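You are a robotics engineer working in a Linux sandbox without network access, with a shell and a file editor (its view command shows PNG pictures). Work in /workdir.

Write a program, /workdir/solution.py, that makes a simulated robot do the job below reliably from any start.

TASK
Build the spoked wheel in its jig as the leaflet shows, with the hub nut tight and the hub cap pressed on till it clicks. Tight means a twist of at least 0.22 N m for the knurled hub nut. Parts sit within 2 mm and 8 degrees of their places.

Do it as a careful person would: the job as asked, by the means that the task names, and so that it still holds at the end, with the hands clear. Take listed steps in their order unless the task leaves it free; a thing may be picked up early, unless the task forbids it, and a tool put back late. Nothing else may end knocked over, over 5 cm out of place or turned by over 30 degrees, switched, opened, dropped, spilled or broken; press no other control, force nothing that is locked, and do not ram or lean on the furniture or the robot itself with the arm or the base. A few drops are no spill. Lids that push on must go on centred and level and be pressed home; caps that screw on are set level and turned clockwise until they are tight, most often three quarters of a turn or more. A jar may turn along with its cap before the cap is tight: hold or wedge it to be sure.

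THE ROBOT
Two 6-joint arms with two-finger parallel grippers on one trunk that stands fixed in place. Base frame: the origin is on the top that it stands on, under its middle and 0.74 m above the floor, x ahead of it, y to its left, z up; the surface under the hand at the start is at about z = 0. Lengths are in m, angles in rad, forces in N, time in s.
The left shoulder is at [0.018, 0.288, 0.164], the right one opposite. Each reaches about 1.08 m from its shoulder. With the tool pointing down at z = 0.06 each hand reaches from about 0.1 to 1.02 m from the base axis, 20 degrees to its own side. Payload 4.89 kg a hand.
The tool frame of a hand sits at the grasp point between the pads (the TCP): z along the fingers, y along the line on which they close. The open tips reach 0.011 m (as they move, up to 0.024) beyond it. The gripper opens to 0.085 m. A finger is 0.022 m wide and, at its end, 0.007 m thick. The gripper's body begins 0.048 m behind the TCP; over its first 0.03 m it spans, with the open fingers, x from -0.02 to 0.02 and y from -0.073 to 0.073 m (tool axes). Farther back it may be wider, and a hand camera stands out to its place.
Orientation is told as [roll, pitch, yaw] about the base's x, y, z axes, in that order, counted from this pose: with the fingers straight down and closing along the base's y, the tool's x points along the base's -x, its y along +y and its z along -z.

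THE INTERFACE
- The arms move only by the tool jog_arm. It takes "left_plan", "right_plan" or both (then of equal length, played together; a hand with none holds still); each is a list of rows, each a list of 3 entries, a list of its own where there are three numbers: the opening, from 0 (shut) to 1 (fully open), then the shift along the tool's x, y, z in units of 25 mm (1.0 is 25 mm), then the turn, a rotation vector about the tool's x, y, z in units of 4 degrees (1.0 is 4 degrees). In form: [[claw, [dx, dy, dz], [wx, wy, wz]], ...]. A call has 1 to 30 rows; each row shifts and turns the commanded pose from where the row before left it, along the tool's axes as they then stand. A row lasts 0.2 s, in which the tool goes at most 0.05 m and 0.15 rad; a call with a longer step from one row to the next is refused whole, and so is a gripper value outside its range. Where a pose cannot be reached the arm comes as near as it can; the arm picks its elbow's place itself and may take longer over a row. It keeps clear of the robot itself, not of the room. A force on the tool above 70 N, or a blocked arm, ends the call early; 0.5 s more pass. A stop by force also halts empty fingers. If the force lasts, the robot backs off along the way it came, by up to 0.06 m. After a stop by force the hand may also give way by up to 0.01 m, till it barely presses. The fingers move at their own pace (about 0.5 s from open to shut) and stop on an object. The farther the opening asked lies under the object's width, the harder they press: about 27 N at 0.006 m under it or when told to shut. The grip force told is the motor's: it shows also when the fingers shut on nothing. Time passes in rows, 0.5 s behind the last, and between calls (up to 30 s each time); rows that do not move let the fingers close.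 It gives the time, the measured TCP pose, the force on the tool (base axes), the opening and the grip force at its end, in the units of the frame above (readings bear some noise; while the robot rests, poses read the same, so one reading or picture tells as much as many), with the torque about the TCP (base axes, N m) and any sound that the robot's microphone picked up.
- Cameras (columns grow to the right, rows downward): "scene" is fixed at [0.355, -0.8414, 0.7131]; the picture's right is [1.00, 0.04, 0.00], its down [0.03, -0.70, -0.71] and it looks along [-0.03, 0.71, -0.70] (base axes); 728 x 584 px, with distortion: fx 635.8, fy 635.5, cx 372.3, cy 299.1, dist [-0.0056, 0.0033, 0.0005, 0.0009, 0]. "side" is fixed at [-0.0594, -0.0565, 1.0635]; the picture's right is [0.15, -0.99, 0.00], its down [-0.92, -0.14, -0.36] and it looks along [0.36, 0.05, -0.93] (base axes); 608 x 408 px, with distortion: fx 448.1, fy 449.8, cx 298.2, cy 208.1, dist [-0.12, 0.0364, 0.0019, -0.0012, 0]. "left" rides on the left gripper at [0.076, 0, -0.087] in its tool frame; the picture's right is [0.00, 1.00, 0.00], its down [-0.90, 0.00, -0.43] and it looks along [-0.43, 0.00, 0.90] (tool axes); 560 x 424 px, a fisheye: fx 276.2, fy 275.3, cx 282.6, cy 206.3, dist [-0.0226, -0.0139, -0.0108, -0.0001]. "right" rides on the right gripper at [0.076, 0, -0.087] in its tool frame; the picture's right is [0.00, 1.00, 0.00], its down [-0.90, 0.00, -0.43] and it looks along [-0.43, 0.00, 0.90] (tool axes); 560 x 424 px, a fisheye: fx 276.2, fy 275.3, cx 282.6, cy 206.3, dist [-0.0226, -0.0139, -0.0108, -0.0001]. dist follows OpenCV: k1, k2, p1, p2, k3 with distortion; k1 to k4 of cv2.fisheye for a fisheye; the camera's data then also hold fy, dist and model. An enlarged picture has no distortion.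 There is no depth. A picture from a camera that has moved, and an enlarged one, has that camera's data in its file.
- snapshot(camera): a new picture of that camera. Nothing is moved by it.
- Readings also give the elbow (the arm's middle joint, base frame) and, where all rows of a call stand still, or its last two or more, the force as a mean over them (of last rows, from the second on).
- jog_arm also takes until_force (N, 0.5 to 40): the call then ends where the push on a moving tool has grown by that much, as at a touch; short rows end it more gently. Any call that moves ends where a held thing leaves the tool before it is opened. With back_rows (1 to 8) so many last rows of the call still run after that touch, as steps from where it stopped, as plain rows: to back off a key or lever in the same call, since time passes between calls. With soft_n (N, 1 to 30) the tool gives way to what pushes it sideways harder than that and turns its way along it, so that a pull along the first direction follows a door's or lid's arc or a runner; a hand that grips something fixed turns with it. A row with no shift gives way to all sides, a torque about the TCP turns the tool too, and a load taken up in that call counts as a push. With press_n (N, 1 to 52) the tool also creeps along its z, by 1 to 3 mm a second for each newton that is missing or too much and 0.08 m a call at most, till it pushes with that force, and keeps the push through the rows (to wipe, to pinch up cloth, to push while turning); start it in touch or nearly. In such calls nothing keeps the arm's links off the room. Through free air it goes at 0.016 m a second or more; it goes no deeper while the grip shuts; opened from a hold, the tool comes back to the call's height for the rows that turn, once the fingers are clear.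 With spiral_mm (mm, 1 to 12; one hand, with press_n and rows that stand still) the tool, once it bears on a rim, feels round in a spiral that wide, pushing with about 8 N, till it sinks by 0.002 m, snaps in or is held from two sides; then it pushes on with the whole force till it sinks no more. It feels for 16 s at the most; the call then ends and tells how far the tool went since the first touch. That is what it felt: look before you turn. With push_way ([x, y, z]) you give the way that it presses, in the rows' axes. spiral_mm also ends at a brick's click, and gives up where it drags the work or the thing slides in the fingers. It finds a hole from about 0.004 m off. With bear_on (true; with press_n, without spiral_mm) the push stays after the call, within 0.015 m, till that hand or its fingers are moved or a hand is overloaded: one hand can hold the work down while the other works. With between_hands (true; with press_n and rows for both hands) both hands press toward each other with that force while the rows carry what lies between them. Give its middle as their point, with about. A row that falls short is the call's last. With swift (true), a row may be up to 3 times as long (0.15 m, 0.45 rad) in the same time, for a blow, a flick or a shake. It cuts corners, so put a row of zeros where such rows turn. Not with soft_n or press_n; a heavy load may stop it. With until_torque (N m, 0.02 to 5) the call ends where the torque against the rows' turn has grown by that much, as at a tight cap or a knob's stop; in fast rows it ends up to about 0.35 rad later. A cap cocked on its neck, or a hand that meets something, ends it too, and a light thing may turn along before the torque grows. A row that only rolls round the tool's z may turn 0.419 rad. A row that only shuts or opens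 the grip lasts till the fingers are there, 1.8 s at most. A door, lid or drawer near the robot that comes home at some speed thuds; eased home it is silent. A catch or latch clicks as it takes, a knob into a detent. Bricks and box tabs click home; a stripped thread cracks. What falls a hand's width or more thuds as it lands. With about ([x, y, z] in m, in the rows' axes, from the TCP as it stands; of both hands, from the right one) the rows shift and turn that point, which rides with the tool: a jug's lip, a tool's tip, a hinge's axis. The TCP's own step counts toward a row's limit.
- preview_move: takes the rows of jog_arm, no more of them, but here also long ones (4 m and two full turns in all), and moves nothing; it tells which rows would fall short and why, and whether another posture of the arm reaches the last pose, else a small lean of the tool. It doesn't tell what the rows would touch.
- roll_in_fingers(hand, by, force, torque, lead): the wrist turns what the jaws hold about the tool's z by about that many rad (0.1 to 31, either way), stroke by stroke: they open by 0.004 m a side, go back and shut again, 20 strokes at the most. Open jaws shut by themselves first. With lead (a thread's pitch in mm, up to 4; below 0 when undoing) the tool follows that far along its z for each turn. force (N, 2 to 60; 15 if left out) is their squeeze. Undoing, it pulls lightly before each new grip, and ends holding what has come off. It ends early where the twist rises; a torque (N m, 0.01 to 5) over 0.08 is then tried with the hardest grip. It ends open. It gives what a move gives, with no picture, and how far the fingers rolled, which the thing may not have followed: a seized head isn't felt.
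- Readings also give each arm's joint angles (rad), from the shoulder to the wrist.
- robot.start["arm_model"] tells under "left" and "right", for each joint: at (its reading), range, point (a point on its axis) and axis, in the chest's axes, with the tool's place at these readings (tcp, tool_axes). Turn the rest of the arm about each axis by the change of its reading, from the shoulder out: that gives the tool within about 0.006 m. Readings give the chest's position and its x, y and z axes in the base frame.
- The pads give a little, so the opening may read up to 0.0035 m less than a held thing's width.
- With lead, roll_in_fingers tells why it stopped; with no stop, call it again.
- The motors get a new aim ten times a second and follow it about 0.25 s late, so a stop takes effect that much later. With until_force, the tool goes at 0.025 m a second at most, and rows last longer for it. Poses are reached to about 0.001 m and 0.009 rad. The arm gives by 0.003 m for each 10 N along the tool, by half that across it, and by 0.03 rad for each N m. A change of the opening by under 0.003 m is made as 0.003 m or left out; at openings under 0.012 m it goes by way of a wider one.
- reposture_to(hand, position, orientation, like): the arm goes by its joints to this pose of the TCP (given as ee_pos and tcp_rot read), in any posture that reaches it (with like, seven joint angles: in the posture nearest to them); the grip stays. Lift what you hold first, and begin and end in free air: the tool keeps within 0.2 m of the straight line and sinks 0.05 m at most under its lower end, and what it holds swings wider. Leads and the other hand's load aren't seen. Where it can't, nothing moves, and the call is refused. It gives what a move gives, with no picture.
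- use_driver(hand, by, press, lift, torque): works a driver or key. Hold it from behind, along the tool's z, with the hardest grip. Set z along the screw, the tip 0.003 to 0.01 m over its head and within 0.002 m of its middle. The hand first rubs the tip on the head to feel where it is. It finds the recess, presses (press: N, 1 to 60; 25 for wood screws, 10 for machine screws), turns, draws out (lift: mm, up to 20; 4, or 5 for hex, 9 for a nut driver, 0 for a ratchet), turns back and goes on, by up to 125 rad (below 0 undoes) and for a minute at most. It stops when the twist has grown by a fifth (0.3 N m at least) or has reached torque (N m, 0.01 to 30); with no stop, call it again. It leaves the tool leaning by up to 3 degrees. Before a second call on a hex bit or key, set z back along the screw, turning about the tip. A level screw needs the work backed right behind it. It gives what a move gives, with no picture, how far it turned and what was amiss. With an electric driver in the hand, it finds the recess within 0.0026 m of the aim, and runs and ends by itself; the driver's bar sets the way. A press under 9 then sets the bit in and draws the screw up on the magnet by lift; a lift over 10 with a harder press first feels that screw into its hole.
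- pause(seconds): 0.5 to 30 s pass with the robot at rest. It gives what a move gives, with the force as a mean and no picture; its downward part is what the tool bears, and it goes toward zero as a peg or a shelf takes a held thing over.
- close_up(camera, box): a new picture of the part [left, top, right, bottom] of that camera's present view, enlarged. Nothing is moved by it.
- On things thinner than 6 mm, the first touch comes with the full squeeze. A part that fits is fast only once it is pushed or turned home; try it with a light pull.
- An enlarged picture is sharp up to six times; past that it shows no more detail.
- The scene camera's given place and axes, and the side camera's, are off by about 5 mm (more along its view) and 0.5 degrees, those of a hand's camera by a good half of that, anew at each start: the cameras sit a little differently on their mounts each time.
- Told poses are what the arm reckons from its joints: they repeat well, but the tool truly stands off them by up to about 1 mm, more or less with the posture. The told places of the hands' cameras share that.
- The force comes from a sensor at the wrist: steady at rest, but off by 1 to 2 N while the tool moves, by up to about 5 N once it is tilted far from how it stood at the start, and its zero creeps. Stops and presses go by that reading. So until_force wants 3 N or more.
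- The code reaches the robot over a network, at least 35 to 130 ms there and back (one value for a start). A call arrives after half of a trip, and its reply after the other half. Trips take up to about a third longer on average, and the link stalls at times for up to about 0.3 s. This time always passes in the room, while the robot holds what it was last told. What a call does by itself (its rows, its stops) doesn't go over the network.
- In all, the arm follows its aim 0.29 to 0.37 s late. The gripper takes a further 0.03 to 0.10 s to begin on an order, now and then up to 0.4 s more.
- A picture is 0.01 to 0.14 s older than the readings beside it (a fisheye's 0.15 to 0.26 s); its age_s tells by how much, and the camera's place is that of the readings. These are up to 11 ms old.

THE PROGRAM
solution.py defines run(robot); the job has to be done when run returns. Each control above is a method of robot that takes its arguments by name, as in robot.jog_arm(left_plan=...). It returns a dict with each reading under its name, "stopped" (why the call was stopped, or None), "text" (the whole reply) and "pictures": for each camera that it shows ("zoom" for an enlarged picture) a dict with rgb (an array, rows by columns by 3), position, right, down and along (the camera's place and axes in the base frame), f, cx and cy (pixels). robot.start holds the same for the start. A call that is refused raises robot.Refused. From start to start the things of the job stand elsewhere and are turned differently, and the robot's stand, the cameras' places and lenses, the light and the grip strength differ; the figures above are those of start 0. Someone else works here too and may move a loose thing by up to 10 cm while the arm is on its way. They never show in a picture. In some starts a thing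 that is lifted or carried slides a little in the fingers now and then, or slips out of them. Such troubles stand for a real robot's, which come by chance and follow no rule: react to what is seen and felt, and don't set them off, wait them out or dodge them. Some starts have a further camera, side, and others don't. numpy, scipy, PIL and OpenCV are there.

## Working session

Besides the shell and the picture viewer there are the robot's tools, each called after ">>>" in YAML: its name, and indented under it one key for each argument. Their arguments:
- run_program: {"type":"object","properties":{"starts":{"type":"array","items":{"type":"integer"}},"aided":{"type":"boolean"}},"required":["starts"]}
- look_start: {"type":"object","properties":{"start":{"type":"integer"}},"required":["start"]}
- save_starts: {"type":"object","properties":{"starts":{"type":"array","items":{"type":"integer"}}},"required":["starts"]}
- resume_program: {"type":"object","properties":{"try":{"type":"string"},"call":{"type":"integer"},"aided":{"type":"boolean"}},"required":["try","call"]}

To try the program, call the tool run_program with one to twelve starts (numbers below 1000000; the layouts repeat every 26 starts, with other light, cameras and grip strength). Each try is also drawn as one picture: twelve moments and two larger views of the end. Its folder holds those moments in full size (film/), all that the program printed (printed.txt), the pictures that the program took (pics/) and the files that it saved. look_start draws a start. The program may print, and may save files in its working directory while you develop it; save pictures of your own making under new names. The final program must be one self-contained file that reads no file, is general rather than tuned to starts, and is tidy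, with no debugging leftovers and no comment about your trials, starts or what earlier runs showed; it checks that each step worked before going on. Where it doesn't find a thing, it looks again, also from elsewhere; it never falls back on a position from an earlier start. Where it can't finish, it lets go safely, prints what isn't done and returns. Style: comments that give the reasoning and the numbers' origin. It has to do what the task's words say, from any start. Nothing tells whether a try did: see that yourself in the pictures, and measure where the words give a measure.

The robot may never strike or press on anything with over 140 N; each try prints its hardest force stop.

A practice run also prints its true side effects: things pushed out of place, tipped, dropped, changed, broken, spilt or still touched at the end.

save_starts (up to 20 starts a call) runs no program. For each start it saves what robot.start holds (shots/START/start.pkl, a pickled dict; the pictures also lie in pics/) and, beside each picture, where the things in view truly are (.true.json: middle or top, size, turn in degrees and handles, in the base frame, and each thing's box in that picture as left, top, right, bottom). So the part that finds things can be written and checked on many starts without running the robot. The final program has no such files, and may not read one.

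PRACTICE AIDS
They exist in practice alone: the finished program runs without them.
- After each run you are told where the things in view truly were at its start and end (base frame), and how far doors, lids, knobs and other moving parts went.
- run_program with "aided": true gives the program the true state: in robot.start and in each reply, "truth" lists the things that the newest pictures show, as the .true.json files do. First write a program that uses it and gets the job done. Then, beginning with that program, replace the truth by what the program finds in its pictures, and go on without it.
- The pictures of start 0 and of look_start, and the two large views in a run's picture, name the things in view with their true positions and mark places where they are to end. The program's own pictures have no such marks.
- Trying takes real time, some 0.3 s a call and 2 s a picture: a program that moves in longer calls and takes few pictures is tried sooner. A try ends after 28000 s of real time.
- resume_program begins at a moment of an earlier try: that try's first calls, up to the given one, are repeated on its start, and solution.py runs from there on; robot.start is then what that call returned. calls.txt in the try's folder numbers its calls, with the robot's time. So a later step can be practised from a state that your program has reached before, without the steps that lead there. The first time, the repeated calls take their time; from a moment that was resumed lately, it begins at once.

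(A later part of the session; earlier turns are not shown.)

```bash
cd /workdir; cat src/50_bench.py src/60_arm.py
```

```text
# --------------------------------------------------------------------------
# What stands on the bench
# --------------------------------------------------------------------------

class Trouble(Exception):
    """A step did not work out; the message says how."""


CELL = 5 * MM
MAP = np.stack(np.meshgrid(np.arange(-0.08, 0.9, CELL), np.arange(-0.85, 0.75, CELL), [0.0], indexing="ij"),
               axis=-1)[:, :, 0]
ROBOT_FEET = (MAP[..., 0] < 0.14) & (np.abs(MAP[..., 1]) > 0.35)      # and what they hide from the cameras
CLUTTER_TOP = 28 * MM       # the racks and the peg board stay under this


def disc(radius):
    return cv2.getStructuringElement(cv2.MORPH_ELLIPSE, (2 * int(radius / CELL) + 1,) * 2)


def distance_map(taken):
    return cv2.distanceTransform(np.uint8(~taken), cv2.DIST_L2, 5) * CELL


def read_map(values, points):
    index = np.clip((points[:, :2] - MAP[0, 0, :2]) / CELL + 0.5, 0, np.array(values.shape) - 1).astype(int)
    return values[index[:, 0], index[:, 1]]


def footprint(shape, place, margin):
    return shape.distance(apply(inv(place), MAP.reshape(-1, 3) + 2 * MM * UP)).reshape(MAP.shape[:2]) < margin


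def match_footprint(bare, shape):
    """Where on the map a shape stands: no bare table just inside its outline, and much just outside."""
    ticks = np.arange(-62, 63) * CELL
    patch = np.stack(np.meshgrid(ticks, ticks, [2 * MM], indexing="ij"), axis=-1).reshape(-1, 3)
    matches = []
    for yaw in np.radians(np.arange(-45, 45)):
        inside = np.uint8(shape.distance(apply(turn(z=-yaw), patch)) < 0).reshape(len(ticks), -1)
        outer, inner = cv2.dilate(inside, disc(0.015)) - inside, inside - cv2.erode(inside, disc(0.015))
        score = cv2.filter2D(np.float32(bare), -1, outer / outer.sum() - 2.0 * inner / inner.sum(),
                             borderType=cv2.BORDER_CONSTANT)
        matches.append((score.max(), shift(*MAP.reshape(-1, 3)[score.argmax()]) @ turn(z=yaw)))
    return max(matches, key=lambda match: match[0])[1]


class Bench:
    """The places of the jig, the leaflet, the parts and everything else, from wide pictures."""

    def __init__(self, views):
        cells = MAP.reshape(-1, 3)
        self.bare = np.any([view.sees(cells) & view.materials["bare"][view.cells(view.project(cells))]
                            for view in views], axis=0).reshape(MAP.shape[:2])
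        self.board, self.leaflet = match_footprint(self.bare, BOARD), match_footprint(self.bare, LEAFLET)
        self.rim = self.pin = self.board
        self.parts = []
        self.ruled_out = []     # (kind, point) where a close look found none
        self.tried = []         # tool poses of the grasps tried in the present step
        self.map_clutter()

    def things(self, but=None):
        return ([(BOARD, self.board), (RIM, self.rim), (PIN, self.pin), (LEAFLET, self.leaflet), (MAST, np.eye(4))]
                + [(part.kind.shape, part.place) for part in self.parts if part is not but])

    def tall_things(self):
        return [(LEAFLET, self.leaflet), (MAST, np.eye(4)), *((PARKED_ARM, shoulder_at(s, PARKED[0])) for s in OTHER)]

    def loose(self, kind):
        return [part for part in self.parts if part.kind is kind and not part.built]

    def map_clutter(self):
        """Whatever covers the table and has no model: tall where it is wide, like a wall, else low."""
        for part in self.parts:
            if part.foot < 2 * MM:
                self.bare |= footprint(part.kind.shape, part.place, 12 * MM)
        known = footprint(BOARD, self.board, 12 * MM) | footprint(LEAFLET, self.leaflet, 12 * MM)
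        unknown = ~(self.bare | known | ROBOT_FEET) & (MAP[..., 0] > 0.06)
        low, tall = (cv2.morphologyEx(np.uint8(unknown), cv2.MORPH_OPEN, disc(r)) > 0 for r in (CELL, 0.065))
        # A side wall runs on beside the robot, where an elbow can swing into it, about 20 mm off the table's edge.
        wall = tall[np.abs(MAP[:, 0, 0] - 0.35) < 0.12].all(0, keepdims=True)
        self.to_low, self.to_tall = distance_map(low), distance_map(tall | (cv2.erode(np.uint8(wall), disc(0.02)) > 0))

    def gaps(self, balls, but=None, more=(), clutter=True):
        """How far each ball (x, y, z, radius) is from the nearest thing, up to 0.06 m."""
        centres, radii = balls[:, :3], balls[:, 3]
        gaps = np.minimum(read_map(self.to_tall, centres) - radii, 0.06)
        if clutter:
            over = np.maximum(centres[:, 2] - CLUTTER_TOP, 0)
            gaps = np.minimum(gaps, np.hypot(read_map(self.to_low, centres), over) - radii)
        for shape, place in (*self.things(but), *more):
            local = apply(inv(place), centres)
            near = norm(local - np.clip(local, shape.corners.min(0), shape.corners.max(0))) - radii < gaps
            gaps[near] = np.minimum(gaps[near], shape.distance(local[near]) - radii[near])
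        return gaps

    def room(self, side, tools, opening, but=None, load=np.zeros((0, 3)), more=(), clutter=True):
        """The least gap round the hand, its load and the forearm at each tool pose; -1 where it is out of reach."""
        room = np.full(len(tools), -1.0)
        postures = {k: joints for k, tool in enumerate(tools) if (joints := joints_for(side, tool, 0.02)) is not None}
        if not postures:
            return room
        hand = np.vstack([hand_balls(opening), np.c_[load, 0 * load[:, 0]]])
        balls = np.array([np.vstack([np.c_[apply(tools[k], hand[:, :3]), hand[:, 3]], arm_balls(side, joints)])
                          for k, joints in postures.items()])
        own = np.concatenate([apply(inv(shoulder_at(side, joints[0])), some[:, :3])
                              for joints, some in zip(postures.values(), balls)])
        parked = (PARKED_ARM, shoulder_at(OTHER[side], PARKED[0]))
        gaps = np.minimum(self.gaps(balls.reshape(-1, 4), but, (parked, *more), clutter),
                          OWN_SHOULDER.distance(own) - balls[..., 3].ravel()).reshape(balls.shape[:2])
        # The bulky parts are known less well than the fingers, so they get 8 mm more; only fingers may near the table.
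        bulky = balls[..., 3] > 18 * MM
        over = balls[..., 2] - balls[..., 3]
        room[list(postures)] = (np.where(bulky | (over < MM), np.minimum(gaps, over), gaps) - 8 * MM * bulky).min(1)
        return room

    def in_wheel(self, part):
        return norm((part.middle - self.rim[:3, 3])[:2]) < RIM_RADIUS

    def way_out(self, part, tool, opening):
        """Tool poses that lift a gripped part out from between other things, keeping 2 mm off them if they can.
        None if the part or a finger would catch under something."""
        core, fingers = part.kind.shape.core, hand_balls(opening)[:18]
        points = apply(part.place, np.r_[core[::1 + len(core) // 60], part.kind.shape.edges[::2, 0]])
        balls = np.r_[np.c_[points, 0 * points[:, 0]], np.c_[apply(tool, fingers[:, :3]), fingers[:, 3]]]
        shifts = np.concatenate([grid(33 * MM, 3 * MM) + z * MM * UP for z in range(0, 43, 3)])
        gaps = self.gaps((balls + np.c_[shifts, 0 * shifts[:, 0]][:, None]).reshape(-1, 4), part, clutter=False)
        gaps, start = gaps.reshape(len(shifts), -1).min(1), norm(shifts).argmin()
        toll = 10 ** np.clip(2 - gaps / MM, 0, 8)
        steps = cKDTree(shifts).sparse_distance_matrix(cKDTree(shifts), 5.3 * MM).tocsr().multiply(toll).tocsr()
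        costs, before = dijkstra(steps, indices=start, return_predecessors=True)
        way = [np.where(shifts[:, 2] > 41 * MM, costs, np.inf).argmin()]
        while before[way[-1]] != start:
            way.append(before[way[-1]])
        if gaps[way].min() < min(gaps[start] - 0.3 * MM, -0.7 * MM):        # the places are known to about so much
            return None
        return [shift(*shifts[k]) @ tool for k in way[::-1]]

    def best_views(self, views, point):
        """The two views that show a point from nearest, with the leaflet and the shoulders out of the way."""
        clear = [view for view in views if view.sees(point + grid(0.025, 0.025), self.tall_things()).all()]
        return sorted(clear or views, key=lambda view: -view.scale(point))[:2]

    def suspects(self, views, kind, points):
        """Those of the points that have the kind's colour in the views, the nearest views counting most."""
        total = weight = 1e-9
        for view in views:
            trust = view.sees(points) * view.scale(points) ** 6
            total, weight = total + trust * view.share(kind.material, points, kind.width), weight + trust
        return points[(total > 0.3 * weight) & (weight > 1)]

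    def spot(self, views, kind, points, tilt):
        """Likely places of a part that lies at this tilt over one of the points: (merit, place)."""
        rest = kind.resting(tilt)
        height = apply(rest, kind.shape.middle)
        points = self.suspects(views, kind, points[self.unclaimed(kind, points)] + height) - height
        tiles, guesses = np.floor(points / 0.06), []
        for tile in np.unique(tiles, axis=0):     # within a tile the part shows much the same outline
            some = points[(tiles == tile).all(1)]
            centre = some.mean(0)
            near = self.best_views(views, centre + height)
            places = [shift(*centre) @ turn(z=spin) @ rest for spin in kind.spins(tilt, 2.5 * MM)]
            scores, which = search(near[:1], kind.shape, places, some - centre, 2.5 * MM)
            guesses += [(s, p, shift(*p - centre) @ places[k], near) for s, p, k in zip(scores, some, which)]
        tried, found = [], []
        for _, point, guess, near in sorted(guesses, key=lambda g: -g[0]):
            if len(tried) < 2 * self.missing(kind) + 5 and all(norm(point - other) > 0.02 for other in tried):
                tried.append(point)
                ends = [guess, turned_about(point, 0, 0, np.pi) @ guess] if kind is SPOKE else [guess]
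                place, score = max((locate(near[0], kind, end, 7 * MM, 0.15, self.things()) for end in ends),
                                   key=lambda result: result[1])
                second = locate(near[-1], kind, place, 3 * MM, 0, self.things())[1]
                found.append((0.6 * score + 0.4 * second, place))
        return found

    def missing(self, kind):
        return kind.count - sum(part.kind is kind for part in self.parts)

    def gaps_round(self, part, but=None, clutter=True):
        core = apply(part.place, part.kind.shape.core)
        return self.gaps(np.c_[core, 0 * core[:, 0]], but, clutter=clutter)

    def clashes(self, part, but=None):
        """Whether a part would lie inside something else, as when the hub's flange is taken for the ring."""
        return part.foot < -4 * MM or np.mean(self.gaps_round(part, but, clutter=False) < 0) > 0.25

    def unclaimed(self, kind, points):
        """Which of the points lie off the known parts, and off the places where this kind was ruled out."""
        taken = [(other.middle, max(12 * MM, other.kind.width / 2)) for other in self.parts]
        taken += [(point, 12 * MM) for other, point in self.ruled_out if other is kind]
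        return np.all([norm((points - point)[..., :2]) > radius for point, radius in [(0 * UP, 0), *taken]], axis=0)

    def floors(self, centre, radius):
        """Points round a centre on the three level surfaces: the table, the jig's board and the racks."""
        region = (self.to_tall > 0) & ~footprint(LEAFLET, self.leaflet, 0) & ~ROBOT_FEET
        region &= norm((MAP - centre)[..., :2]) < radius
        on_board = footprint(BOARD, self.board, 0)
        return [MAP[region & ~on_board], MAP[region & on_board] + BOARD_TOP * UP,
                MAP[region & (self.to_low < 15 * MM)] + RACK_TOP * UP]

    def find_missing(self, views, centre, radius):
        """Searches wide pictures for missing parts that lie on a level surface. A close look confirms them later."""
        floors = self.floors(centre, radius)
        for kind in KINDS:
            leads, sure = [], 0.7 if kind is SPOKE else 0.45     # an empty rack looks a little like spokes
            for floor, tilt in product(floors[::-1] if kind is SPOKE else floors, np.radians(kind.tilts)):
                # The way that parts are laid out comes first; the others are tried while doubt remains.
                if sum(score > sure for score, _ in leads) < self.missing(kind) and len(floor):
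                    likely = 0.75 if leads else 1.0
                    found = [(likely * score, Part(kind, place)) for score, place in self.spot(views, kind, floor, tilt)]
                    leads += [(score, part) for score, part in found
                              if self.unclaimed(kind, part.middle) and not self.clashes(part)]
            for score, part in sorted(leads, key=lambda lead: -lead[0]):
                if score > sure - 0.23 and self.missing(kind) and self.unclaimed(kind, part.middle):
                    self.parts.append(part)

    def leads_in_space(self, views, kind, points):
        """The poses of any height and tilt that fit best what the known parts leave unexplained in the views."""
        known = [(part.kind.shape, part.place) for part in self.parts] + [(LEAFLET, self.leaflet @ shift(-8 * MM))]
        views = [view.without(known) for view in views]
        points, leads = self.suspects(views, kind, points), []
        tiles = np.floor((points - points.min(0, initial=1)) / 0.1)
        # Seen coarsely, a part looks much the same either way round, so each share of its attitudes gives leads.
        for attitudes in np.array_split(kind.attitudes(3 * MM), 6 if kind is SPOKE else 3):
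            guesses, taken = [], []
            for tile in np.unique(tiles, axis=0):
                some = points[(tiles == tile).all(1)]
                centre = some.mean(0)
                scores, which = search(views, kind.shape, shift(*centre) @ attitudes, some - centre, 2.5 * MM)
                guesses += zip(scores, some, which)
            for _, point, k in sorted(guesses, key=lambda guess: -guess[0]):
                if len(taken) < 4 and all(norm(point - other) > 11 * MM for other in taken):
                    taken.append(point)
                    leads.append(shift(*point) @ attitudes[k])
        return leads

    def settle_lead(self, views, kind, lead):
        """Fits a lead to all the views, freely or on a surface that it nearly rests on: (merit, place)."""
        others, spread = self.things(), np.array([4, 4, 4, 200, 200, 200]) * MM
        free = fit(views, kind.shape, lead, spread, 5 * MM, others)
        spun = [free @ turn(z=k * FIFTH / 18) for k in range(18 if kind.period == FIFTH else 1)]
        free = best_of(views, kind.shape, spun, grid(9 * MM, 1.5 * MM), MM)
        free = fit(views, kind.shape, free, spread, 2.5 * MM, others)
        if free[2, 2] < 0 and not kind.tilts[1:]:       # it is the same either way up
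            free = free @ turned_about(kind.shape.middle, np.pi)
        propped = self.gaps_round(Part(kind, free)).min() < 6 * MM
        found = [(self.judge(views, kind, free) - 0.15 * (not propped), free)]
        for place, floor in product((lead, free), (0, BOARD_TOP)):
            laid = Part(kind, place).laid_on(floor)
            if apart(kind.shape, laid, place) < 5 * MM:
                laid = fit(views, kind.shape, laid, level(2 * MM, 0.05), 2 * MM, others)
                found.append((self.judge(views, kind, laid) + 0.05, laid))
        return max(found, key=lambda result: result[0])

    def judge(self, views, kind, place):
        """The arm's errors differ from view to view, so each view may shift the part a little before it judges."""
        if self.clashes(Part(kind, place)):
            return 0.0
        others = self.things()
        seen = [(view, kind, fit([view], kind.shape, place, level(MM, 0), 1.5 * MM, others), others) for view in views]
        return np.mean([merit(*sight) * np.sqrt(tint_match(*sight)) for sight in seen])

    def find_strays(self, views, centre, radius):
        """Searches close-ups from several sides for missing parts, which may lie any way on top of other things."""
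        for part in [part for part in self.parts if not part.built]:      # what fell may have knocked others away
            if all(view.sees(part.middle + grid(0.04, 0.04), self.tall_things()).all() for view in views):
                place, score = max((locate(view, part.kind, part.place, 8 * MM, 0.15, self.things(part)) for view in views),
                                   key=lambda result: result[1])
                part.place = place
                if score < 0.5:
                    self.parts.remove(part)
        points = np.concatenate([(*centre[:2], z * MM) + grid(radius, 4 * MM) for z in range(2, 75, 5)])
        for kind in KINDS:
            while self.missing(kind):
                leads = self.leads_in_space(views, kind, points)
                for floor, tilt in product(self.floors(centre, radius)[:2], np.radians(kind.tilts)):
                    found = self.spot(views, kind, floor, tilt) if len(floor) else []
                    leads += [place for _, place in sorted(found, key=lambda lead: -lead[0])[:1]]
                score, place = max((self.settle_lead(views, kind, lead) for lead in leads),
                                   key=lambda result: result[0], default=(0, None))
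                if score < 0.5:
                    break
                self.parts.append(Part(kind, place))


# --------------------------------------------------------------------------
# One arm with its gripper and its camera
# --------------------------------------------------------------------------

class NoWay(Trouble):
    """The hand can't get to a pose without meeting something."""


class Lost(Trouble):
    """The part is no longer in the fingers, or no longer where it was seen."""

    def __init__(self, part, why):
        super().__init__(f"the {part.kind.name} {why}")
        self.part = part


class Arm:
    def __init__(self, robot, side, readings):
        self.robot, self.side, self.readings = robot, side, readings    # both arms share the readings
        self.claw = WIDE_OPEN               # the opening asked for
        self.part = self.hold = None        # what it holds, and that part's pose in the tool's axes
        self.mount_error = np.eye(4)
        self.calibrated = self.parked = self.clicked = False
        self.lens = robot.snapshot(camera=side)["pictures"][side]
        # With the hand open, these two patches of the picture always show its grey links.
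        grey = np.concatenate([self.lens["rgb"][315:345, 60:130], self.lens["rgb"][315:345, 435:505]]).reshape(-1, 3)
        self.white = np.median(grey / np.maximum(grey.mean(1, keepdims=True), 1), axis=0)

    def read(self, name):
        return np.array(self.readings[f"{self.side}_{name}"], float)

    @property
    def tool(self):
        return pose(self.read("ee_pos"), Rotation.from_euler("xyz", self.read("tcp_rot")).as_matrix()) @ FINGERS_DOWN

    @property
    def joints(self):
        return np.delete(self.read("joint angles"), 2)

    def plan(self, poses):
        steps = [inv(a) @ b for a, b in zip([self.tool, *poses], poses)]
        return {f"{self.side}_plan": [[float(self.claw / WIDE_OPEN), (step[:3, 3] / (25 * MM)).tolist(),
                                       (np.degrees(rotvec(step)) / 4).tolist()] for step in steps]}

    def can_follow(self, poses):
        """Asks the robot, which knows its own body best."""
        some = poses[::-1][::1 + len(poses) // 31][::-1]
        try:
            return "fall short" not in self.robot.preview_move(**self.plan(some))["text"]
        except self.robot.Refused:
            return False

    def follow(self, poses, **options):
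        """Plays the poses as rows and returns why the robot stopped early, if it did."""
        for first in range(0, len(poses), 30):
            reply = self.robot.jog_arm(**self.plan(poses[first:first + 30]), **options)
            self.readings.update(reply)
            self.clicked |= any(sound in str(reply.get("heard")) for sound in ("snap", "click"))
            if self.part:
                self.part.place = self.tool @ self.hold
                if self.read("opening") < self.claw + 2 * MM:       # nothing keeps the fingers apart
                    part, self.part = self.part, None
                    raise Lost(part, "slipped out of the fingers")
            if self.readings["stopped"]:
                return self.readings["stopped"]
        return None

    def move(self, poses):
        """A move through free air. The arm lags behind its aim, so a still row ends it."""
        stopped = self.follow([*poses, poses[-1]])
        if stopped:
            raise Trouble(f"the {self.side} arm was stopped: {stopped}")

    def settle(self, target):
        """Brings the tool onto a pose as nearly as its aims, in steps of 1 mm and 0.009 rad, allow."""
        for _ in range(4):
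            if np.abs(self.tool - target)[:3, 3].max() < 0.6 * MM and norm(rotvec(inv(self.tool) @ target)) < 0.008:
                return
            self.move(straight(self.tool, target))
        if norm((self.tool - target)[:3, 3]) > 2.5 * MM:
            raise Trouble(f"the {self.side} arm falls short of its aim")

    def touch(self, target, force=6):
        """Goes slowly toward a pose, and stops at the first touch."""
        return self.follow([*straight(self.tool, target, 3 * MM), target], until_force=force)

    def grip(self, opening):
        self.claw = np.clip(opening, 0, WIDE_OPEN)
        self.follow([self.tool] * 3)

    def let_go(self):
        """Opens by 5 mm a side, which clears the part and stays off its neighbours."""
        self.part = None
        self.grip(self.read("opening") + 10 * MM)

    def roll(self, **options):
        """Turns what lies between the fingers, stroke by stroke, and returns how far they rolled."""
        self.readings.update(self.robot.roll_in_fingers(hand=self.side, **options))
        self.claw = min(self.read("opening"), WIDE_OPEN)
        return abs(self.readings["fingers rolled"])

    def by_joints(self, *postures):
        stations = [self.tool]
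        for a, b in zip([self.joints, *postures], postures):
            stations += [tool_at(self.side, q) for q in np.linspace(a, b, 2 + int(np.abs(b - a).max() / 0.07))[1:]]
        self.move(through(*stations))

    @property
    def ready(self):
        """High over its own side of the bench, clear of the leaflet and of the other arm."""
        return fingers_down(0.38, 0.28 if self.side == "left" else -0.28, 0.38)

    def park(self):
        """From the ready pose; it folds first and swings inward after, to pass the mast."""
        self.by_joints(PARKED * (0.3, 1, 1, 1, 1, 1), PARKED)
        self.parked = True

    def unpark(self):
        if self.parked:
            self.by_joints(PARKED * (0.3, 1, 1, 1, 1, 1), joints_for(self.side, self.ready))
            self.parked = False

    def view(self, picture):
        # A picture tells the hand's orientation with more digits than the readings do.
        axes = Rotation.from_matrix(np.c_[picture["right"], picture["down"], picture["along"]]).as_matrix()
        tool = pose(self.read("ee_pos"), axes @ CAMERA_MOUNT[:3, :3].T)
        hand = [(gripper_shape(self.read("opening")), tool)]
        return View(picture, tool @ CAMERA_MOUNT, self.mount_error, self.white, hand)

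    def snapshot(self):
        self.follow([self.tool])    # a picture is up to 0.26 s old, so the arm has to have been at rest
        return self.view(self.robot.snapshot(camera=self.side)["pictures"][self.side])

    def close_up(self, point, radius):
        """An enlarged picture of what lies within `radius` of a point."""
        wide = View(self.lens, self.tool @ CAMERA_MOUNT, self.mount_error)
        size, half = np.array(wide.rgb.shape[1::-1]), max(radius * wide.scale(point), 30)
        middle = np.clip(wide.project(point), 10, size - 10)
        box = np.clip([middle - half, middle + half], 0, size).astype(int).ravel().tolist()
        return self.view(self.robot.close_up(camera=self.side, box=box)["pictures"]["zoom"])
```

```bash
cd /workdir; cat src/70_grasp.py; sed -n 1,250p src/80_job.py
```

```text
# --------------------------------------------------------------------------
# Choosing how to take a part
# --------------------------------------------------------------------------

CRUISE = 0.145          # a TCP height at which even the hub, held, passes over the built wheel
STAND_OFF = 0.10        # from so far behind its grasp the hand takes a last look at a part
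PLAYS = (16 * MM, 7 * MM)       # the fingers come down this much wider than the part; the less, where it is tight
SQUEEZE = 8 * MM        # asked this far under the part's width, the fingers press their hardest
LEANS = (-0.8, -0.65, -0.45, -0.25, 0, 0.25, 0.45, 0.65, 0.8, 0.95, 1.1)    # farther, camera or wrist meet the table


@dataclass(eq=False)
class Grasp:
    tool: np.ndarray
    width: float        # of the part between the pads
    set_down: tuple     # the hand's lean and bank for setting the part down to take it anew; None: it goes straight in
    cost: float
    plays: tuple = PLAYS
    side: str = None
    opening: float = None
    way_out: list = ()


def raised(tool, height):
    return shift(z=max(height - tool[2, 3], 0)) @ tool


def lifted(tool):
    """Where the hand goes from a grasp: up till the part is free, then back the way it came."""
    return shift(z=0.04) @ tool @ shift(z=-0.06)


def close_by(tool, other):
    return norm((tool - other)[:3, 3]) < 20 * MM and norm(rotvec(inv(tool) @ other)) < 0.3


def pad_offset(kind, width, heights):
    """Where on the pads the grip point comes to lie, as the tool's shift from it.

    `heights` lists (lean, height of the grip point over the surface) for taking and for setting down.
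    A leaning fingertip dips one corner, which has to stay 1.5 mm over the surface in both.
    """
    aside, depth = np.meshgrid(np.arange(-6, 7) * MM, np.arange(kind.depth, -2.1 * MM, -0.5 * MM))
    fits = np.all([height - depth * np.cos(lean) + aside * np.sin(lean) - 11 * MM * abs(np.sin(lean)) > 1.49 * MM
                   for lean, height in heights], axis=0)
    if not fits.any():
        return None
    best = np.argmax(np.where(fits, depth - 0.2 * np.abs(aside), -1))
    return shift(aside.flat[best], 0, depth.flat[best] - tip_reach(width))


def straight_holds(part):
    """Yields the grasps in which the part can go straight to its seat.

    A slight lean, or a bank across a thin spoke, takes the hand's bulk away from what stands close by.
    """
    kind = part.kind
    # A spoke that doesn't lie flat on the table or the jig's board is borne at its ends, with room under its middle.
    flat = kind is SPOKE and part.rests_on(0, BOARD_TOP)
    spins, banks = ((0, np.pi), (0, -0.17, 0.17)) if kind is SPOKE else (np.arange(24) * np.pi / 12, (0,))
    for lean in (0, -0.25, 0.25):
        offset = pad_offset(kind, kind.width, [(lean, 2 * MM if flat else kind.depth + 1.5 * MM)])
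        for (rank, grip), spin, bank in product(enumerate(np.array(kind.grips) * MM), spins, banks):
            tool = part.place @ fingers_down(*grip, spin, lean) @ turn(x=bank) @ offset
            if tilt_of(tool @ FINGERS_DOWN) < 0.8:
                cost = 0.5 * rank + (8 if flat else 3) * abs(lean) + 6 * abs(bank) + tilt_of(tool @ FINGERS_DOWN)
                yield Grasp(tool, kind.width, None, cost)


def passing_holds(part):
    """Yields grasps, with the jaws closing level, from which the part is set down
    in the open, as nearly upright as the wrist can turn it."""
    kind, axis = part.kind, part.place[:3, 2]
    if kind is SPOKE and abs(part.place[2, 1]) > 0.4:
        yield from edge_holds(part)
        return
    if kind is SPOKE or abs(axis[2]) < 0.96:
        along = part.place[:3, 0] if kind is SPOKE else axis
        yaws = np.arctan2(along[1], along[0]) + np.array([0, np.pi])
    else:
        yaws = np.arange(24) * np.pi / 12
    rests = [(sign * tilt, kind.resting(tilt)) for tilt in np.radians(sorted(kind.tilts)) for sign in (1, -1)]
    grips = [(np.array(grip) * MM, kind.width) for grip in kind.grips]
    grips += [(np.array(grip) * MM, width * MM) for grip, width in kind.spare_grips]
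    for (rank, (grip, width)), yaw, lean in product(enumerate(grips), yaws, LEANS):
        point = apply(part.place, grip)
        tilt = np.arctan2(axis @ (np.cos(yaw), np.sin(yaw), 0), axis[2])
        for rest, resting in rests:
            after = np.clip(wrap(lean + rest - tilt), LEANS[0], LEANS[-1])
            short = abs(after - wrap(lean + rest - tilt))
            if short < 0.2:     # from so near, every part tips the rest of the way by itself
                offset = pad_offset(kind, width, [(lean, point[2] - part.foot), (after, apply(resting, grip)[2])])
                if offset is not None:
                    no_better = abs(rest) > max(abs(tilt) - 0.5, 0.1)
                    cost = 4 + 2 * abs(rest) + 3 * no_better + 6 * short + abs(after - 0.1) + abs(lean) + 0.2 * rank
                    yield Grasp(fingers_down(*point, yaw, lean) @ offset, width, (after, 0), cost)
                break


def edge_holds(part):
    """Yields grasps by its faces of a spoke that stands on its edge. Set down banked, it topples."""
    for x, roll, spin, lean in product((-40, -52, -28, -64, -16, -76, -4), (-1, 1), (0, np.pi), (0, -0.3, 0.3)):
        edge_up = part.place @ shift(x * MM, 0, 2 * MM) @ turn(x=roll * np.pi / 2)
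        tool = edge_up @ fingers_down(0, 0, 0, spin, lean) @ pad_offset(SPOKE, 4 * MM, [(lean, 3.5 * MM)])
        if tilt_of(tool @ FINGERS_DOWN) < 0.9:
            yield Grasp(tool, 4 * MM, (lean, 0.6), 5 + abs(x + 36) / 40 + tilt_of(tool @ FINGERS_DOWN) + abs(lean))


def wall_holds(part):
    """Yields grasps with one finger in the part's hole, which need the least room round it."""
    kind, middle = part.kind, part.kind.shape.middle
    if kind.bore:
        inner = np.sqrt(kind.bore ** 2 - (11 * MM) ** 2)        # the flat pad bears on the hole with its edges
        face = part.place @ shift(*middle) @ turn(y=np.pi * (part.place[2, 2] < 0))
        for spin, side in product(np.arange(24) * np.pi / 12, (-1, 1)):
            tool = face @ fingers_down(0, 0, -1.5 * MM, spin) @ shift(0, side * (inner / 2 + kind.width / 4), -tip_reach(0))
            if tilt_of(face) < 0.9:
                yield Grasp(tool, kind.width / 2 - inner, (0, 0), 7 + 2 * tilt_of(part.place), PLAYS[1:])


def grasps_of(bench, part, arm):
    """All grasps with room for the hand, the best first: upright, roomy, untried, and near the arm that is at work."""
    holds, grasps = [*straight_holds(part), *passing_holds(part), *wall_holds(part)], []
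    for side, play, width in product(OTHER, PLAYS, {hold.width for hold in holds}):
        some = [hold for hold in holds if hold.width == width and play in hold.plays]
        for opening in (width + play, width):
            rooms = bench.room(side, [hold.tool for hold in some], opening, part, clutter=False)
            some = [hold for hold, room in zip(some, rooms) if room > 0.5 * MM]
        tools = [hold.tool @ shift(z=-back) for hold in some for back in (5 * MM, 0.015, 0.03, STAND_OFF)]
        # The clutter's true shape isn't known, so it only counts against a grasp; the fingers feel their way.
        rooms, guesses = (bench.room(side, tools, width + play, part, clutter=clutter).reshape(-1, 4).min(1)
                          for clutter in (False, part.foot < BOARD_TOP / 2))
        for hold, room, guess in zip(some, rooms, guesses):
            tool, behind = hold.tool, hold.tool @ shift(z=-STAND_OFF)
            joints, *on_the_way = (joints_for(side, at) for at in (tool, behind, raised(lifted(tool), CRUISE)))
            if room > 0.5 * MM and all(posture is not None for posture in (joints, *on_the_way)):
                travel = 0.1 * abs(joints[5] - arm.joints[5]) + 0.03 * joints[5] ** 2 + 0.4 * (not close_by(arm.tool, behind))
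                cramped = 2 * np.clip(1 - guess / (12 * MM), 0, 2) ** 2 + 3 * (guess < 0) - 8 * guess + (play < PLAYS[0])
                tried = sum(norm((tool - old)[:3, 3]) < 12 * MM and abs(tool[:3, 1] @ old[:3, 1]) > 0.9 for old in bench.tried)
                grasps.append(replace(hold, cost=hold.cost + travel + cramped + 3 * tried, side=side, opening=width + play))
    return sorted(grasps, key=lambda grasp: grasp.cost)


# --------------------------------------------------------------------------
# The job
# --------------------------------------------------------------------------

@dataclass(eq=False)
class Step:
    name: str
    kind: Kind
    guide: Kind     # the part that centres it; None for the jig's pin
    height: float   # of its foot when it is set on, in mm, from the parts' sizes
    spin: float = 0.0     # from a low pin of the rim


# In the leaflet's order.
STEPS = [Step("hub", HUB, None, 14.5),
         *(Step(f"lower spoke {k + 1}", SPOKE, HUB, 26.5, k * FIFTH) for k in range(5)),
         Step("ring", RING, HUB, 31.0, FIFTH / 2),
         *(Step(f"upper spoke {k + 1}", SPOKE, RING, 43.2, (k + 0.5) * FIFTH) for k in range(5)),
         Step("cover", COVER, HUB, 47.5), Step("nut", NUT, HUB, 61.3),
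         Step("bush", BUSH, HUB, 48.5), Step("cap", CAP, BUSH, 70.5)]

# From these places of the right hand its camera sees all of the mat.
STATIONS = ((0.5, -0.33), (0.33, -0.4), (0.13, -0.15), (0.19, 0.2), (0.46, 0.2))
NUT_TOP = 67.5 * MM     # when it is down on the cover
NUT_TWIST = 0.35        # N m; 0.22 is asked for, the rest allows for the wrist sensor's error


class Job:
    def __init__(self, robot):
        readings = dict(robot.start)
        self.robot, self.arms = robot, {side: Arm(robot, side, readings) for side in OTHER}
        self.arm = self.arms["right"]       # the arm at work; the other one is parked
        self.bench = None
        self.done = {}                      # the part that went in at each step
        self.grasp = None                   # the last one made
        self.last_seen = None               # where a part went missing
        self.offsets = cycle([(0, 0), (0.04, 0.03), (0.05, -0.02)])     # each survey looks from other places

    @property
    def to_do(self):
        return [step for step in STEPS if step not in self.done]

    # ---- getting about

    def room(self, arm, tools):
        load = apply(arm.hold, arm.part.kind.shape.corners[::3]) if arm.part else np.zeros((0, 3))
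        return self.bench.room(arm.side, tools, max(arm.claw, arm.read("opening")), arm.part, load)

    def route(self, arm, target, then=()):
        """The lowest way up, across and down to a pose that keeps 15 mm off everything, and from whose end
        the arm can go on through the poses `then`. None if there is none."""
        refusals = 0
        for height, detour in product((CRUISE, 0.22, 0.3, 0.38), ((), [(0.3, 0.0)], [arm.ready[:2, 3] * 1.2])):
            stations = [raised(arm.tool, height), *(fingers_down(*p, height) for p in detour), raised(target, height)]
            legs = [swept(arm.side, a, b) for a, b in zip(stations, stations[1:])]
            if None in legs:
                continue
            poses = sum(legs, [])
            poses = straight(arm.tool, stations[0]) * int(arm.tool[2, 3] < height - 2 * MM) + poses
            poses += straight(stations[-1], target) * int(target[2, 3] < height)
            room = self.room(arm, [arm.tool, *poses])
            if room.min() > min(15 * MM, room[0] - 2 * MM, room[-1] - 2 * MM):
                if arm.can_follow([*poses, *then]):
                    return poses
                refusals += 1
                if refusals == 2:       # two ways can't both be at fault, so the pose itself is
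                    break
        return None

    def go(self, *targets, arm=None):
        """Goes to the first of the poses that there is a way to, and returns it."""
        arm = arm or self.arm
        arm.unpark()
        for target in targets:
            poses = self.route(arm, target)
            if poses:
                arm.move([*poses, target])
                if norm((arm.tool - target)[:3, 3]) > 3 * MM:
                    arm.settle(target)
                return target
        raise NoWay(f"the {arm.side} hand has no way to where it is needed")

    def easiest(self, arm, tools, margin=0.0):
        """Those of the poses that have room, the one with the least roll of the wrist first."""
        free = [(tool, joints_for(arm.side, tool)) for tool, room in zip(tools, self.room(arm, tools)) if room > margin]
        rolls = [(tool, abs(joints[5] - arm.joints[5]) + abs(joints[5]) ** 2 / 4) for tool, joints in free
                 if joints is not None]
        return [tool for tool, _ in sorted(rolls, key=lambda pair: pair[1])]

    def use(self, side):
        other = self.arms[OTHER[side]]
        if not other.parked:
            self.go(other.ready, arm=other)
            other.park()
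        self.arm = self.arms[side]
        self.arm.unpark()
        if not self.arm.calibrated:
            self.calibrate()

    # ---- looking

    def over_wheel(self, tool, height=CRUISE):
        """The pose, turned like `tool`, from which the camera sees the hub past the fingers and what they hold."""
        return raised(pose(self.bench.rim[:3, 3] + 0.04 * UP, tool[:3, :3]) @ shift(-0.035, 0, 0.04 - height), height)

    def calibrate(self):
        """Finds how the camera truly sits on its hand: seen from opposite sides, the rim has to be in one place."""
        arm, bench, views, rims = self.arm, self.bench, [], []
        facing = (joints_for(arm.side, fingers_down(*bench.rim[:2, 3], CRUISE))[0]) * MIRROR[arm.side][1, 1]
        around = np.concatenate([grid(15 * MM, 1.5 * MM) + z * MM * UP for z in range(-8, 9, 2)])
        for spin, height in ((-1.57, 0.27), (-1.57, 0.11), (1.57, 0.11), (1.57, 0.27)):
            self.go(self.over_wheel(fingers_down(0, 0, 0, facing + spin), height))
            views.append(arm.close_up(bench.rim[:3, 3] + 0.04 * UP, 0.13))
            rim = best_of(views[-1:], RIM, [bench.rim], around, 1.5 * MM)
            rim = fit(views[-1:], RIM, rim, np.array([3, 3, 3, 5, 5, 0]) * MM, 2 * MM)
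            if not rims:
                rim = best_of(views, RIM_PINS, [rim @ turn(z=a) for a in np.linspace(-FIFTH / 2, FIFTH / 2, 73)],
                              grid(0, 1), 1.5 * MM)
                bench.rim = shift(*rim[:2, 3]) @ turn(z=yaw_of(rim))
            rims.append(rim[:3, 3])
        # First the camera's shift alone, from where each picture puts the rim; then everything, from the edges.
        terms = np.concatenate([np.c_[np.eye(3)[:, :2], -view.camera[:3, :3]] for view in views])
        x, y, *offset = np.linalg.lstsq(terms, np.concatenate(rims), rcond=None)[0]
        for view in views:
            view.camera = view.camera @ shift(*offset)
        rim = fit(views, RIM, pose((x, y, 0), bench.rim[:3, :3]), level(3 * MM, 0.02),
                  mount_spread=np.array([3, 3, 3, 6, 6, 6]) * MM)
        if support(views, RIM, rim) < 0.45:
            raise Trouble("the jig with the rim is not where it seemed to be")
        arm.mount_error, arm.calibrated = inv(views[0].told) @ views[0].camera, True
        bench.rim = bench.pin = rim
        bench.board = pose(rim[:3, 3], bench.board[:3, :3])

    def survey(self):
        """Pictures of the whole bench from above the leaflet's top, and a search in them for the jig and the parts."""
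        arm, views, offset = self.arm, [], next(self.offsets)
        if self.bench:
            self.go(arm.ready)
        for station in STATIONS:
            arm.by_joints(joints_for(arm.side, fingers_down(*np.add(station, offset), 0.35), slack=0.02))
            views.append(arm.snapshot())
        self.bench = Bench(views)
        self.calibrate()
        for view in views:
            view.camera = view.told @ arm.mount_error
        self.bench.find_missing(views, self.bench.rim[:3, 3], 0.65)
        self.bench.map_clutter()

    def look_round(self, point):
        """Searches the surroundings of a point from three directions, some 0.4 rad apart and as steep as may be."""
        arm, bench, point = self.arm, self.bench, np.r_[point[:2], 0.02]
        arm.claw, wide, close = WIDE_OPEN, [], []
        tools = [shift(*point) @ turn(*lean) @ fingers_down(0, 0, 0, k * np.pi / 2) @ shift(-0.04, 0, -0.25)
                 for lean in grid(0.7, 0.2) for k in range(4)]
        tools = self.easiest(arm, tools, 15 * MM)

        def worth(tool):
            eye = (tool @ CAMERA_MOUNT)[:3, 3]
            hidden = np.any([shape.hides(apply(inv(place), point + grid(0.1, 0.05)), apply(inv(place), eye))
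                             for shape, place in bench.tall_things()], axis=0).mean()
            spread = min([0.4, *(norm(unit(eye - point) - unit(view.camera[:3, 3] - point)) for view in wide)])
            roll = abs(joints_for(arm.side, tool)[5] - arm.joints[5])
            return spread - 0.4 * norm(unit(eye - point)[:2]) - 0.5 * hidden - 0.03 * roll

        for _ in range(3):
            self.go(*sorted(tools, key=worth, reverse=True)[:12])
            wide.append(arm.snapshot())
            close.append(arm.close_up(point, 0.16))
        bench.find_strays(close, point, 0.14)
        bench.find_missing(wide, point, 0.35)

    def take_stock(self):
        """Looks for whatever is missing: first where it was last seen, then all over the bench, the nearest first."""
        if not self.arms["right"].calibrated:
            self.survey()
        bench = self.bench
        start = bench.rim[:3, 3] if self.last_seen is None else self.last_seen
        points = bench.rim[:3, 3] + grid(0.61, 0.2)
        points = points[(read_map(bench.to_tall, points) > 0) & (points[:, 0] > 0)]
        for point in [start, *sorted(points, key=lambda p: norm(p - start))]:
            if any(bench.missing(kind) for kind in KINDS):
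                with suppress(NoWay):
                    self.look_round(point)

    def look_at(self, part):
        """Measures a loose part from close by, and makes sure that it is what it seemed from afar."""
        bench, kind = self.bench, part.kind
        view, others = self.arm.close_up(part.middle, kind.shape.radius + 20 * MM), bench.things(part)
        place, best = locate(view, kind, part.place, 15 * MM, 0.25 if kind is SPOKE else FIFTH / 2, others)
        seen = Part(kind, place)
        if not part.rests_on(0, BOARD_TOP, RACK_TOP):
            seen.place = fit([view], kind.shape, place, np.array([2, 2, 1.5, 60, 60, 60]) * MM, 2 * MM, others)
            best = merit(view, kind, seen.place, others)
        elif best < 0.72:       # it may lie another way up, or be a look-alike
            scores = {seen: best + 0.08}
            for other in (kind, *{HUB: [RING], RING: [COVER]}.get(kind, [])):
                for tilt in np.radians(other.tilts if other is kind else [0]):
                    guess = shift(*part.middle[:2], part.foot) @ other.resting(tilt)
                    place, score = locate(view, other, guess, 18 * MM, np.pi, others)
                    scores[Part(other, place)] = score
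            seen, best = max(scores.items(), key=lambda item: item[1])
        if seen.kind is not kind and best > 0.5:
            bench.parts = [other for other in bench.parts if other.kind is not seen.kind] + [seen]
        if seen.kind is not kind or best <= 0.5 or bench.clashes(seen, part):
            bench.ruled_out.append((kind, part.middle))
            raise Lost(part, "is not where it was seen")
        part.place = seen.place

    def look_in_hand(self, doubt):
        """Measures how the part lies in the fingers: as it was gripped, when only its depth is unsure, or slid and
        swung. Free to do that, a fit always gains a little, so it has to gain much unless there is doubt already."""
        arm, kind = self.arm, self.arm.part.kind
        views = [arm.close_up(arm.part.middle, kind.shape.radius + 14 * MM)]
        tool = views[0].hand[0][1]
        held, tips = tool @ arm.hold, apply(tool, (0, 0, tip_reach(kind.width) - kind.depth))
        place = best_of(views, kind.shape, [held], np.linspace(-3, 3, 7)[:, None] * MM * tool[:3, 2], 0.7 * MM)
        place = fit(views, kind.shape, place, np.array([1.2, 0.7, 1.6, 4, 6, 50]) * MM, 1.5 * MM, axes=tool)
        swung = [turned_about(tips, *tool[:3, 1] * a) @ held for a in np.linspace(-0.42, 0.42, 15)]
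        slid = best_of(views, kind.shape, swung, grid(14 * MM, MM) @ tool[:3, [0, 2, 1]].T, 0.8 * MM)
        slid = fit(views, kind.shape, slid, np.array([2, 0.7, 2, 20, 150, 50]) * MM, 1.5 * MM, axes=tool)
        if support(views, kind.shape, slid) > support(views, kind.shape, place) + (0.08 if doubt else 0.18):
            place = slid
        arm.hold, arm.part.place = inv(tool) @ place, place

    def look_at_wheel(self, step):
        """Measures the rim and the step's guide with the hand turned as it will be, so the arm's errors cancel."""
        arm, bench = self.arm, self.bench
        if step.kind.period:
            views = [arm.close_up(bench.rim[:3, 3] + 0.04 * UP, 0.12)]
            rim = best_of(views, RIM_PINS, [bench.rim @ turn(z=a) for a in np.linspace(-0.1, 0.1, 21)], grid(0, 1), MM)
            bench.rim = fit(views, RIM, rim, level(2 * MM, 0.03), 2 * MM, bench.things())
        if step.guide is None:
            views = [arm.close_up(apply(bench.pin, PIN.middle), 0.03)]
            bench.pin = fit(views, PIN, bench.rim, level(MM, 0), 2 * MM, bench.things())
        else:
            guide = self.guide(step)
            view = arm.close_up(guide.middle, 0.045)
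            guide.place, _ = locate(view, guide.kind, guide.place, 2.5 * MM, 0.15 * (step.kind is SPOKE), bench.things(guide))

    def unseated_spokes(self):
        """Looks at the whole wheel, and returns the steps whose spokes something has knocked out of their seats."""
        arm, bench, unseated = self.arm, self.bench, []
        steps = [step for step in self.done if step.kind is SPOKE]
        if steps:
            arm.claw = WIDE_OPEN
            self.go(*self.easiest(arm, [self.over_wheel(fingers_down(0, 0, 0, k * np.pi / 4), 0.2) for k in range(8)]))
            for step in {step.guide: step for step in steps}.values():
                self.look_at_wheel(step)
            view = arm.close_up(bench.rim[:3, 3] + 0.04 * UP, 0.12)
            for step in steps:
```

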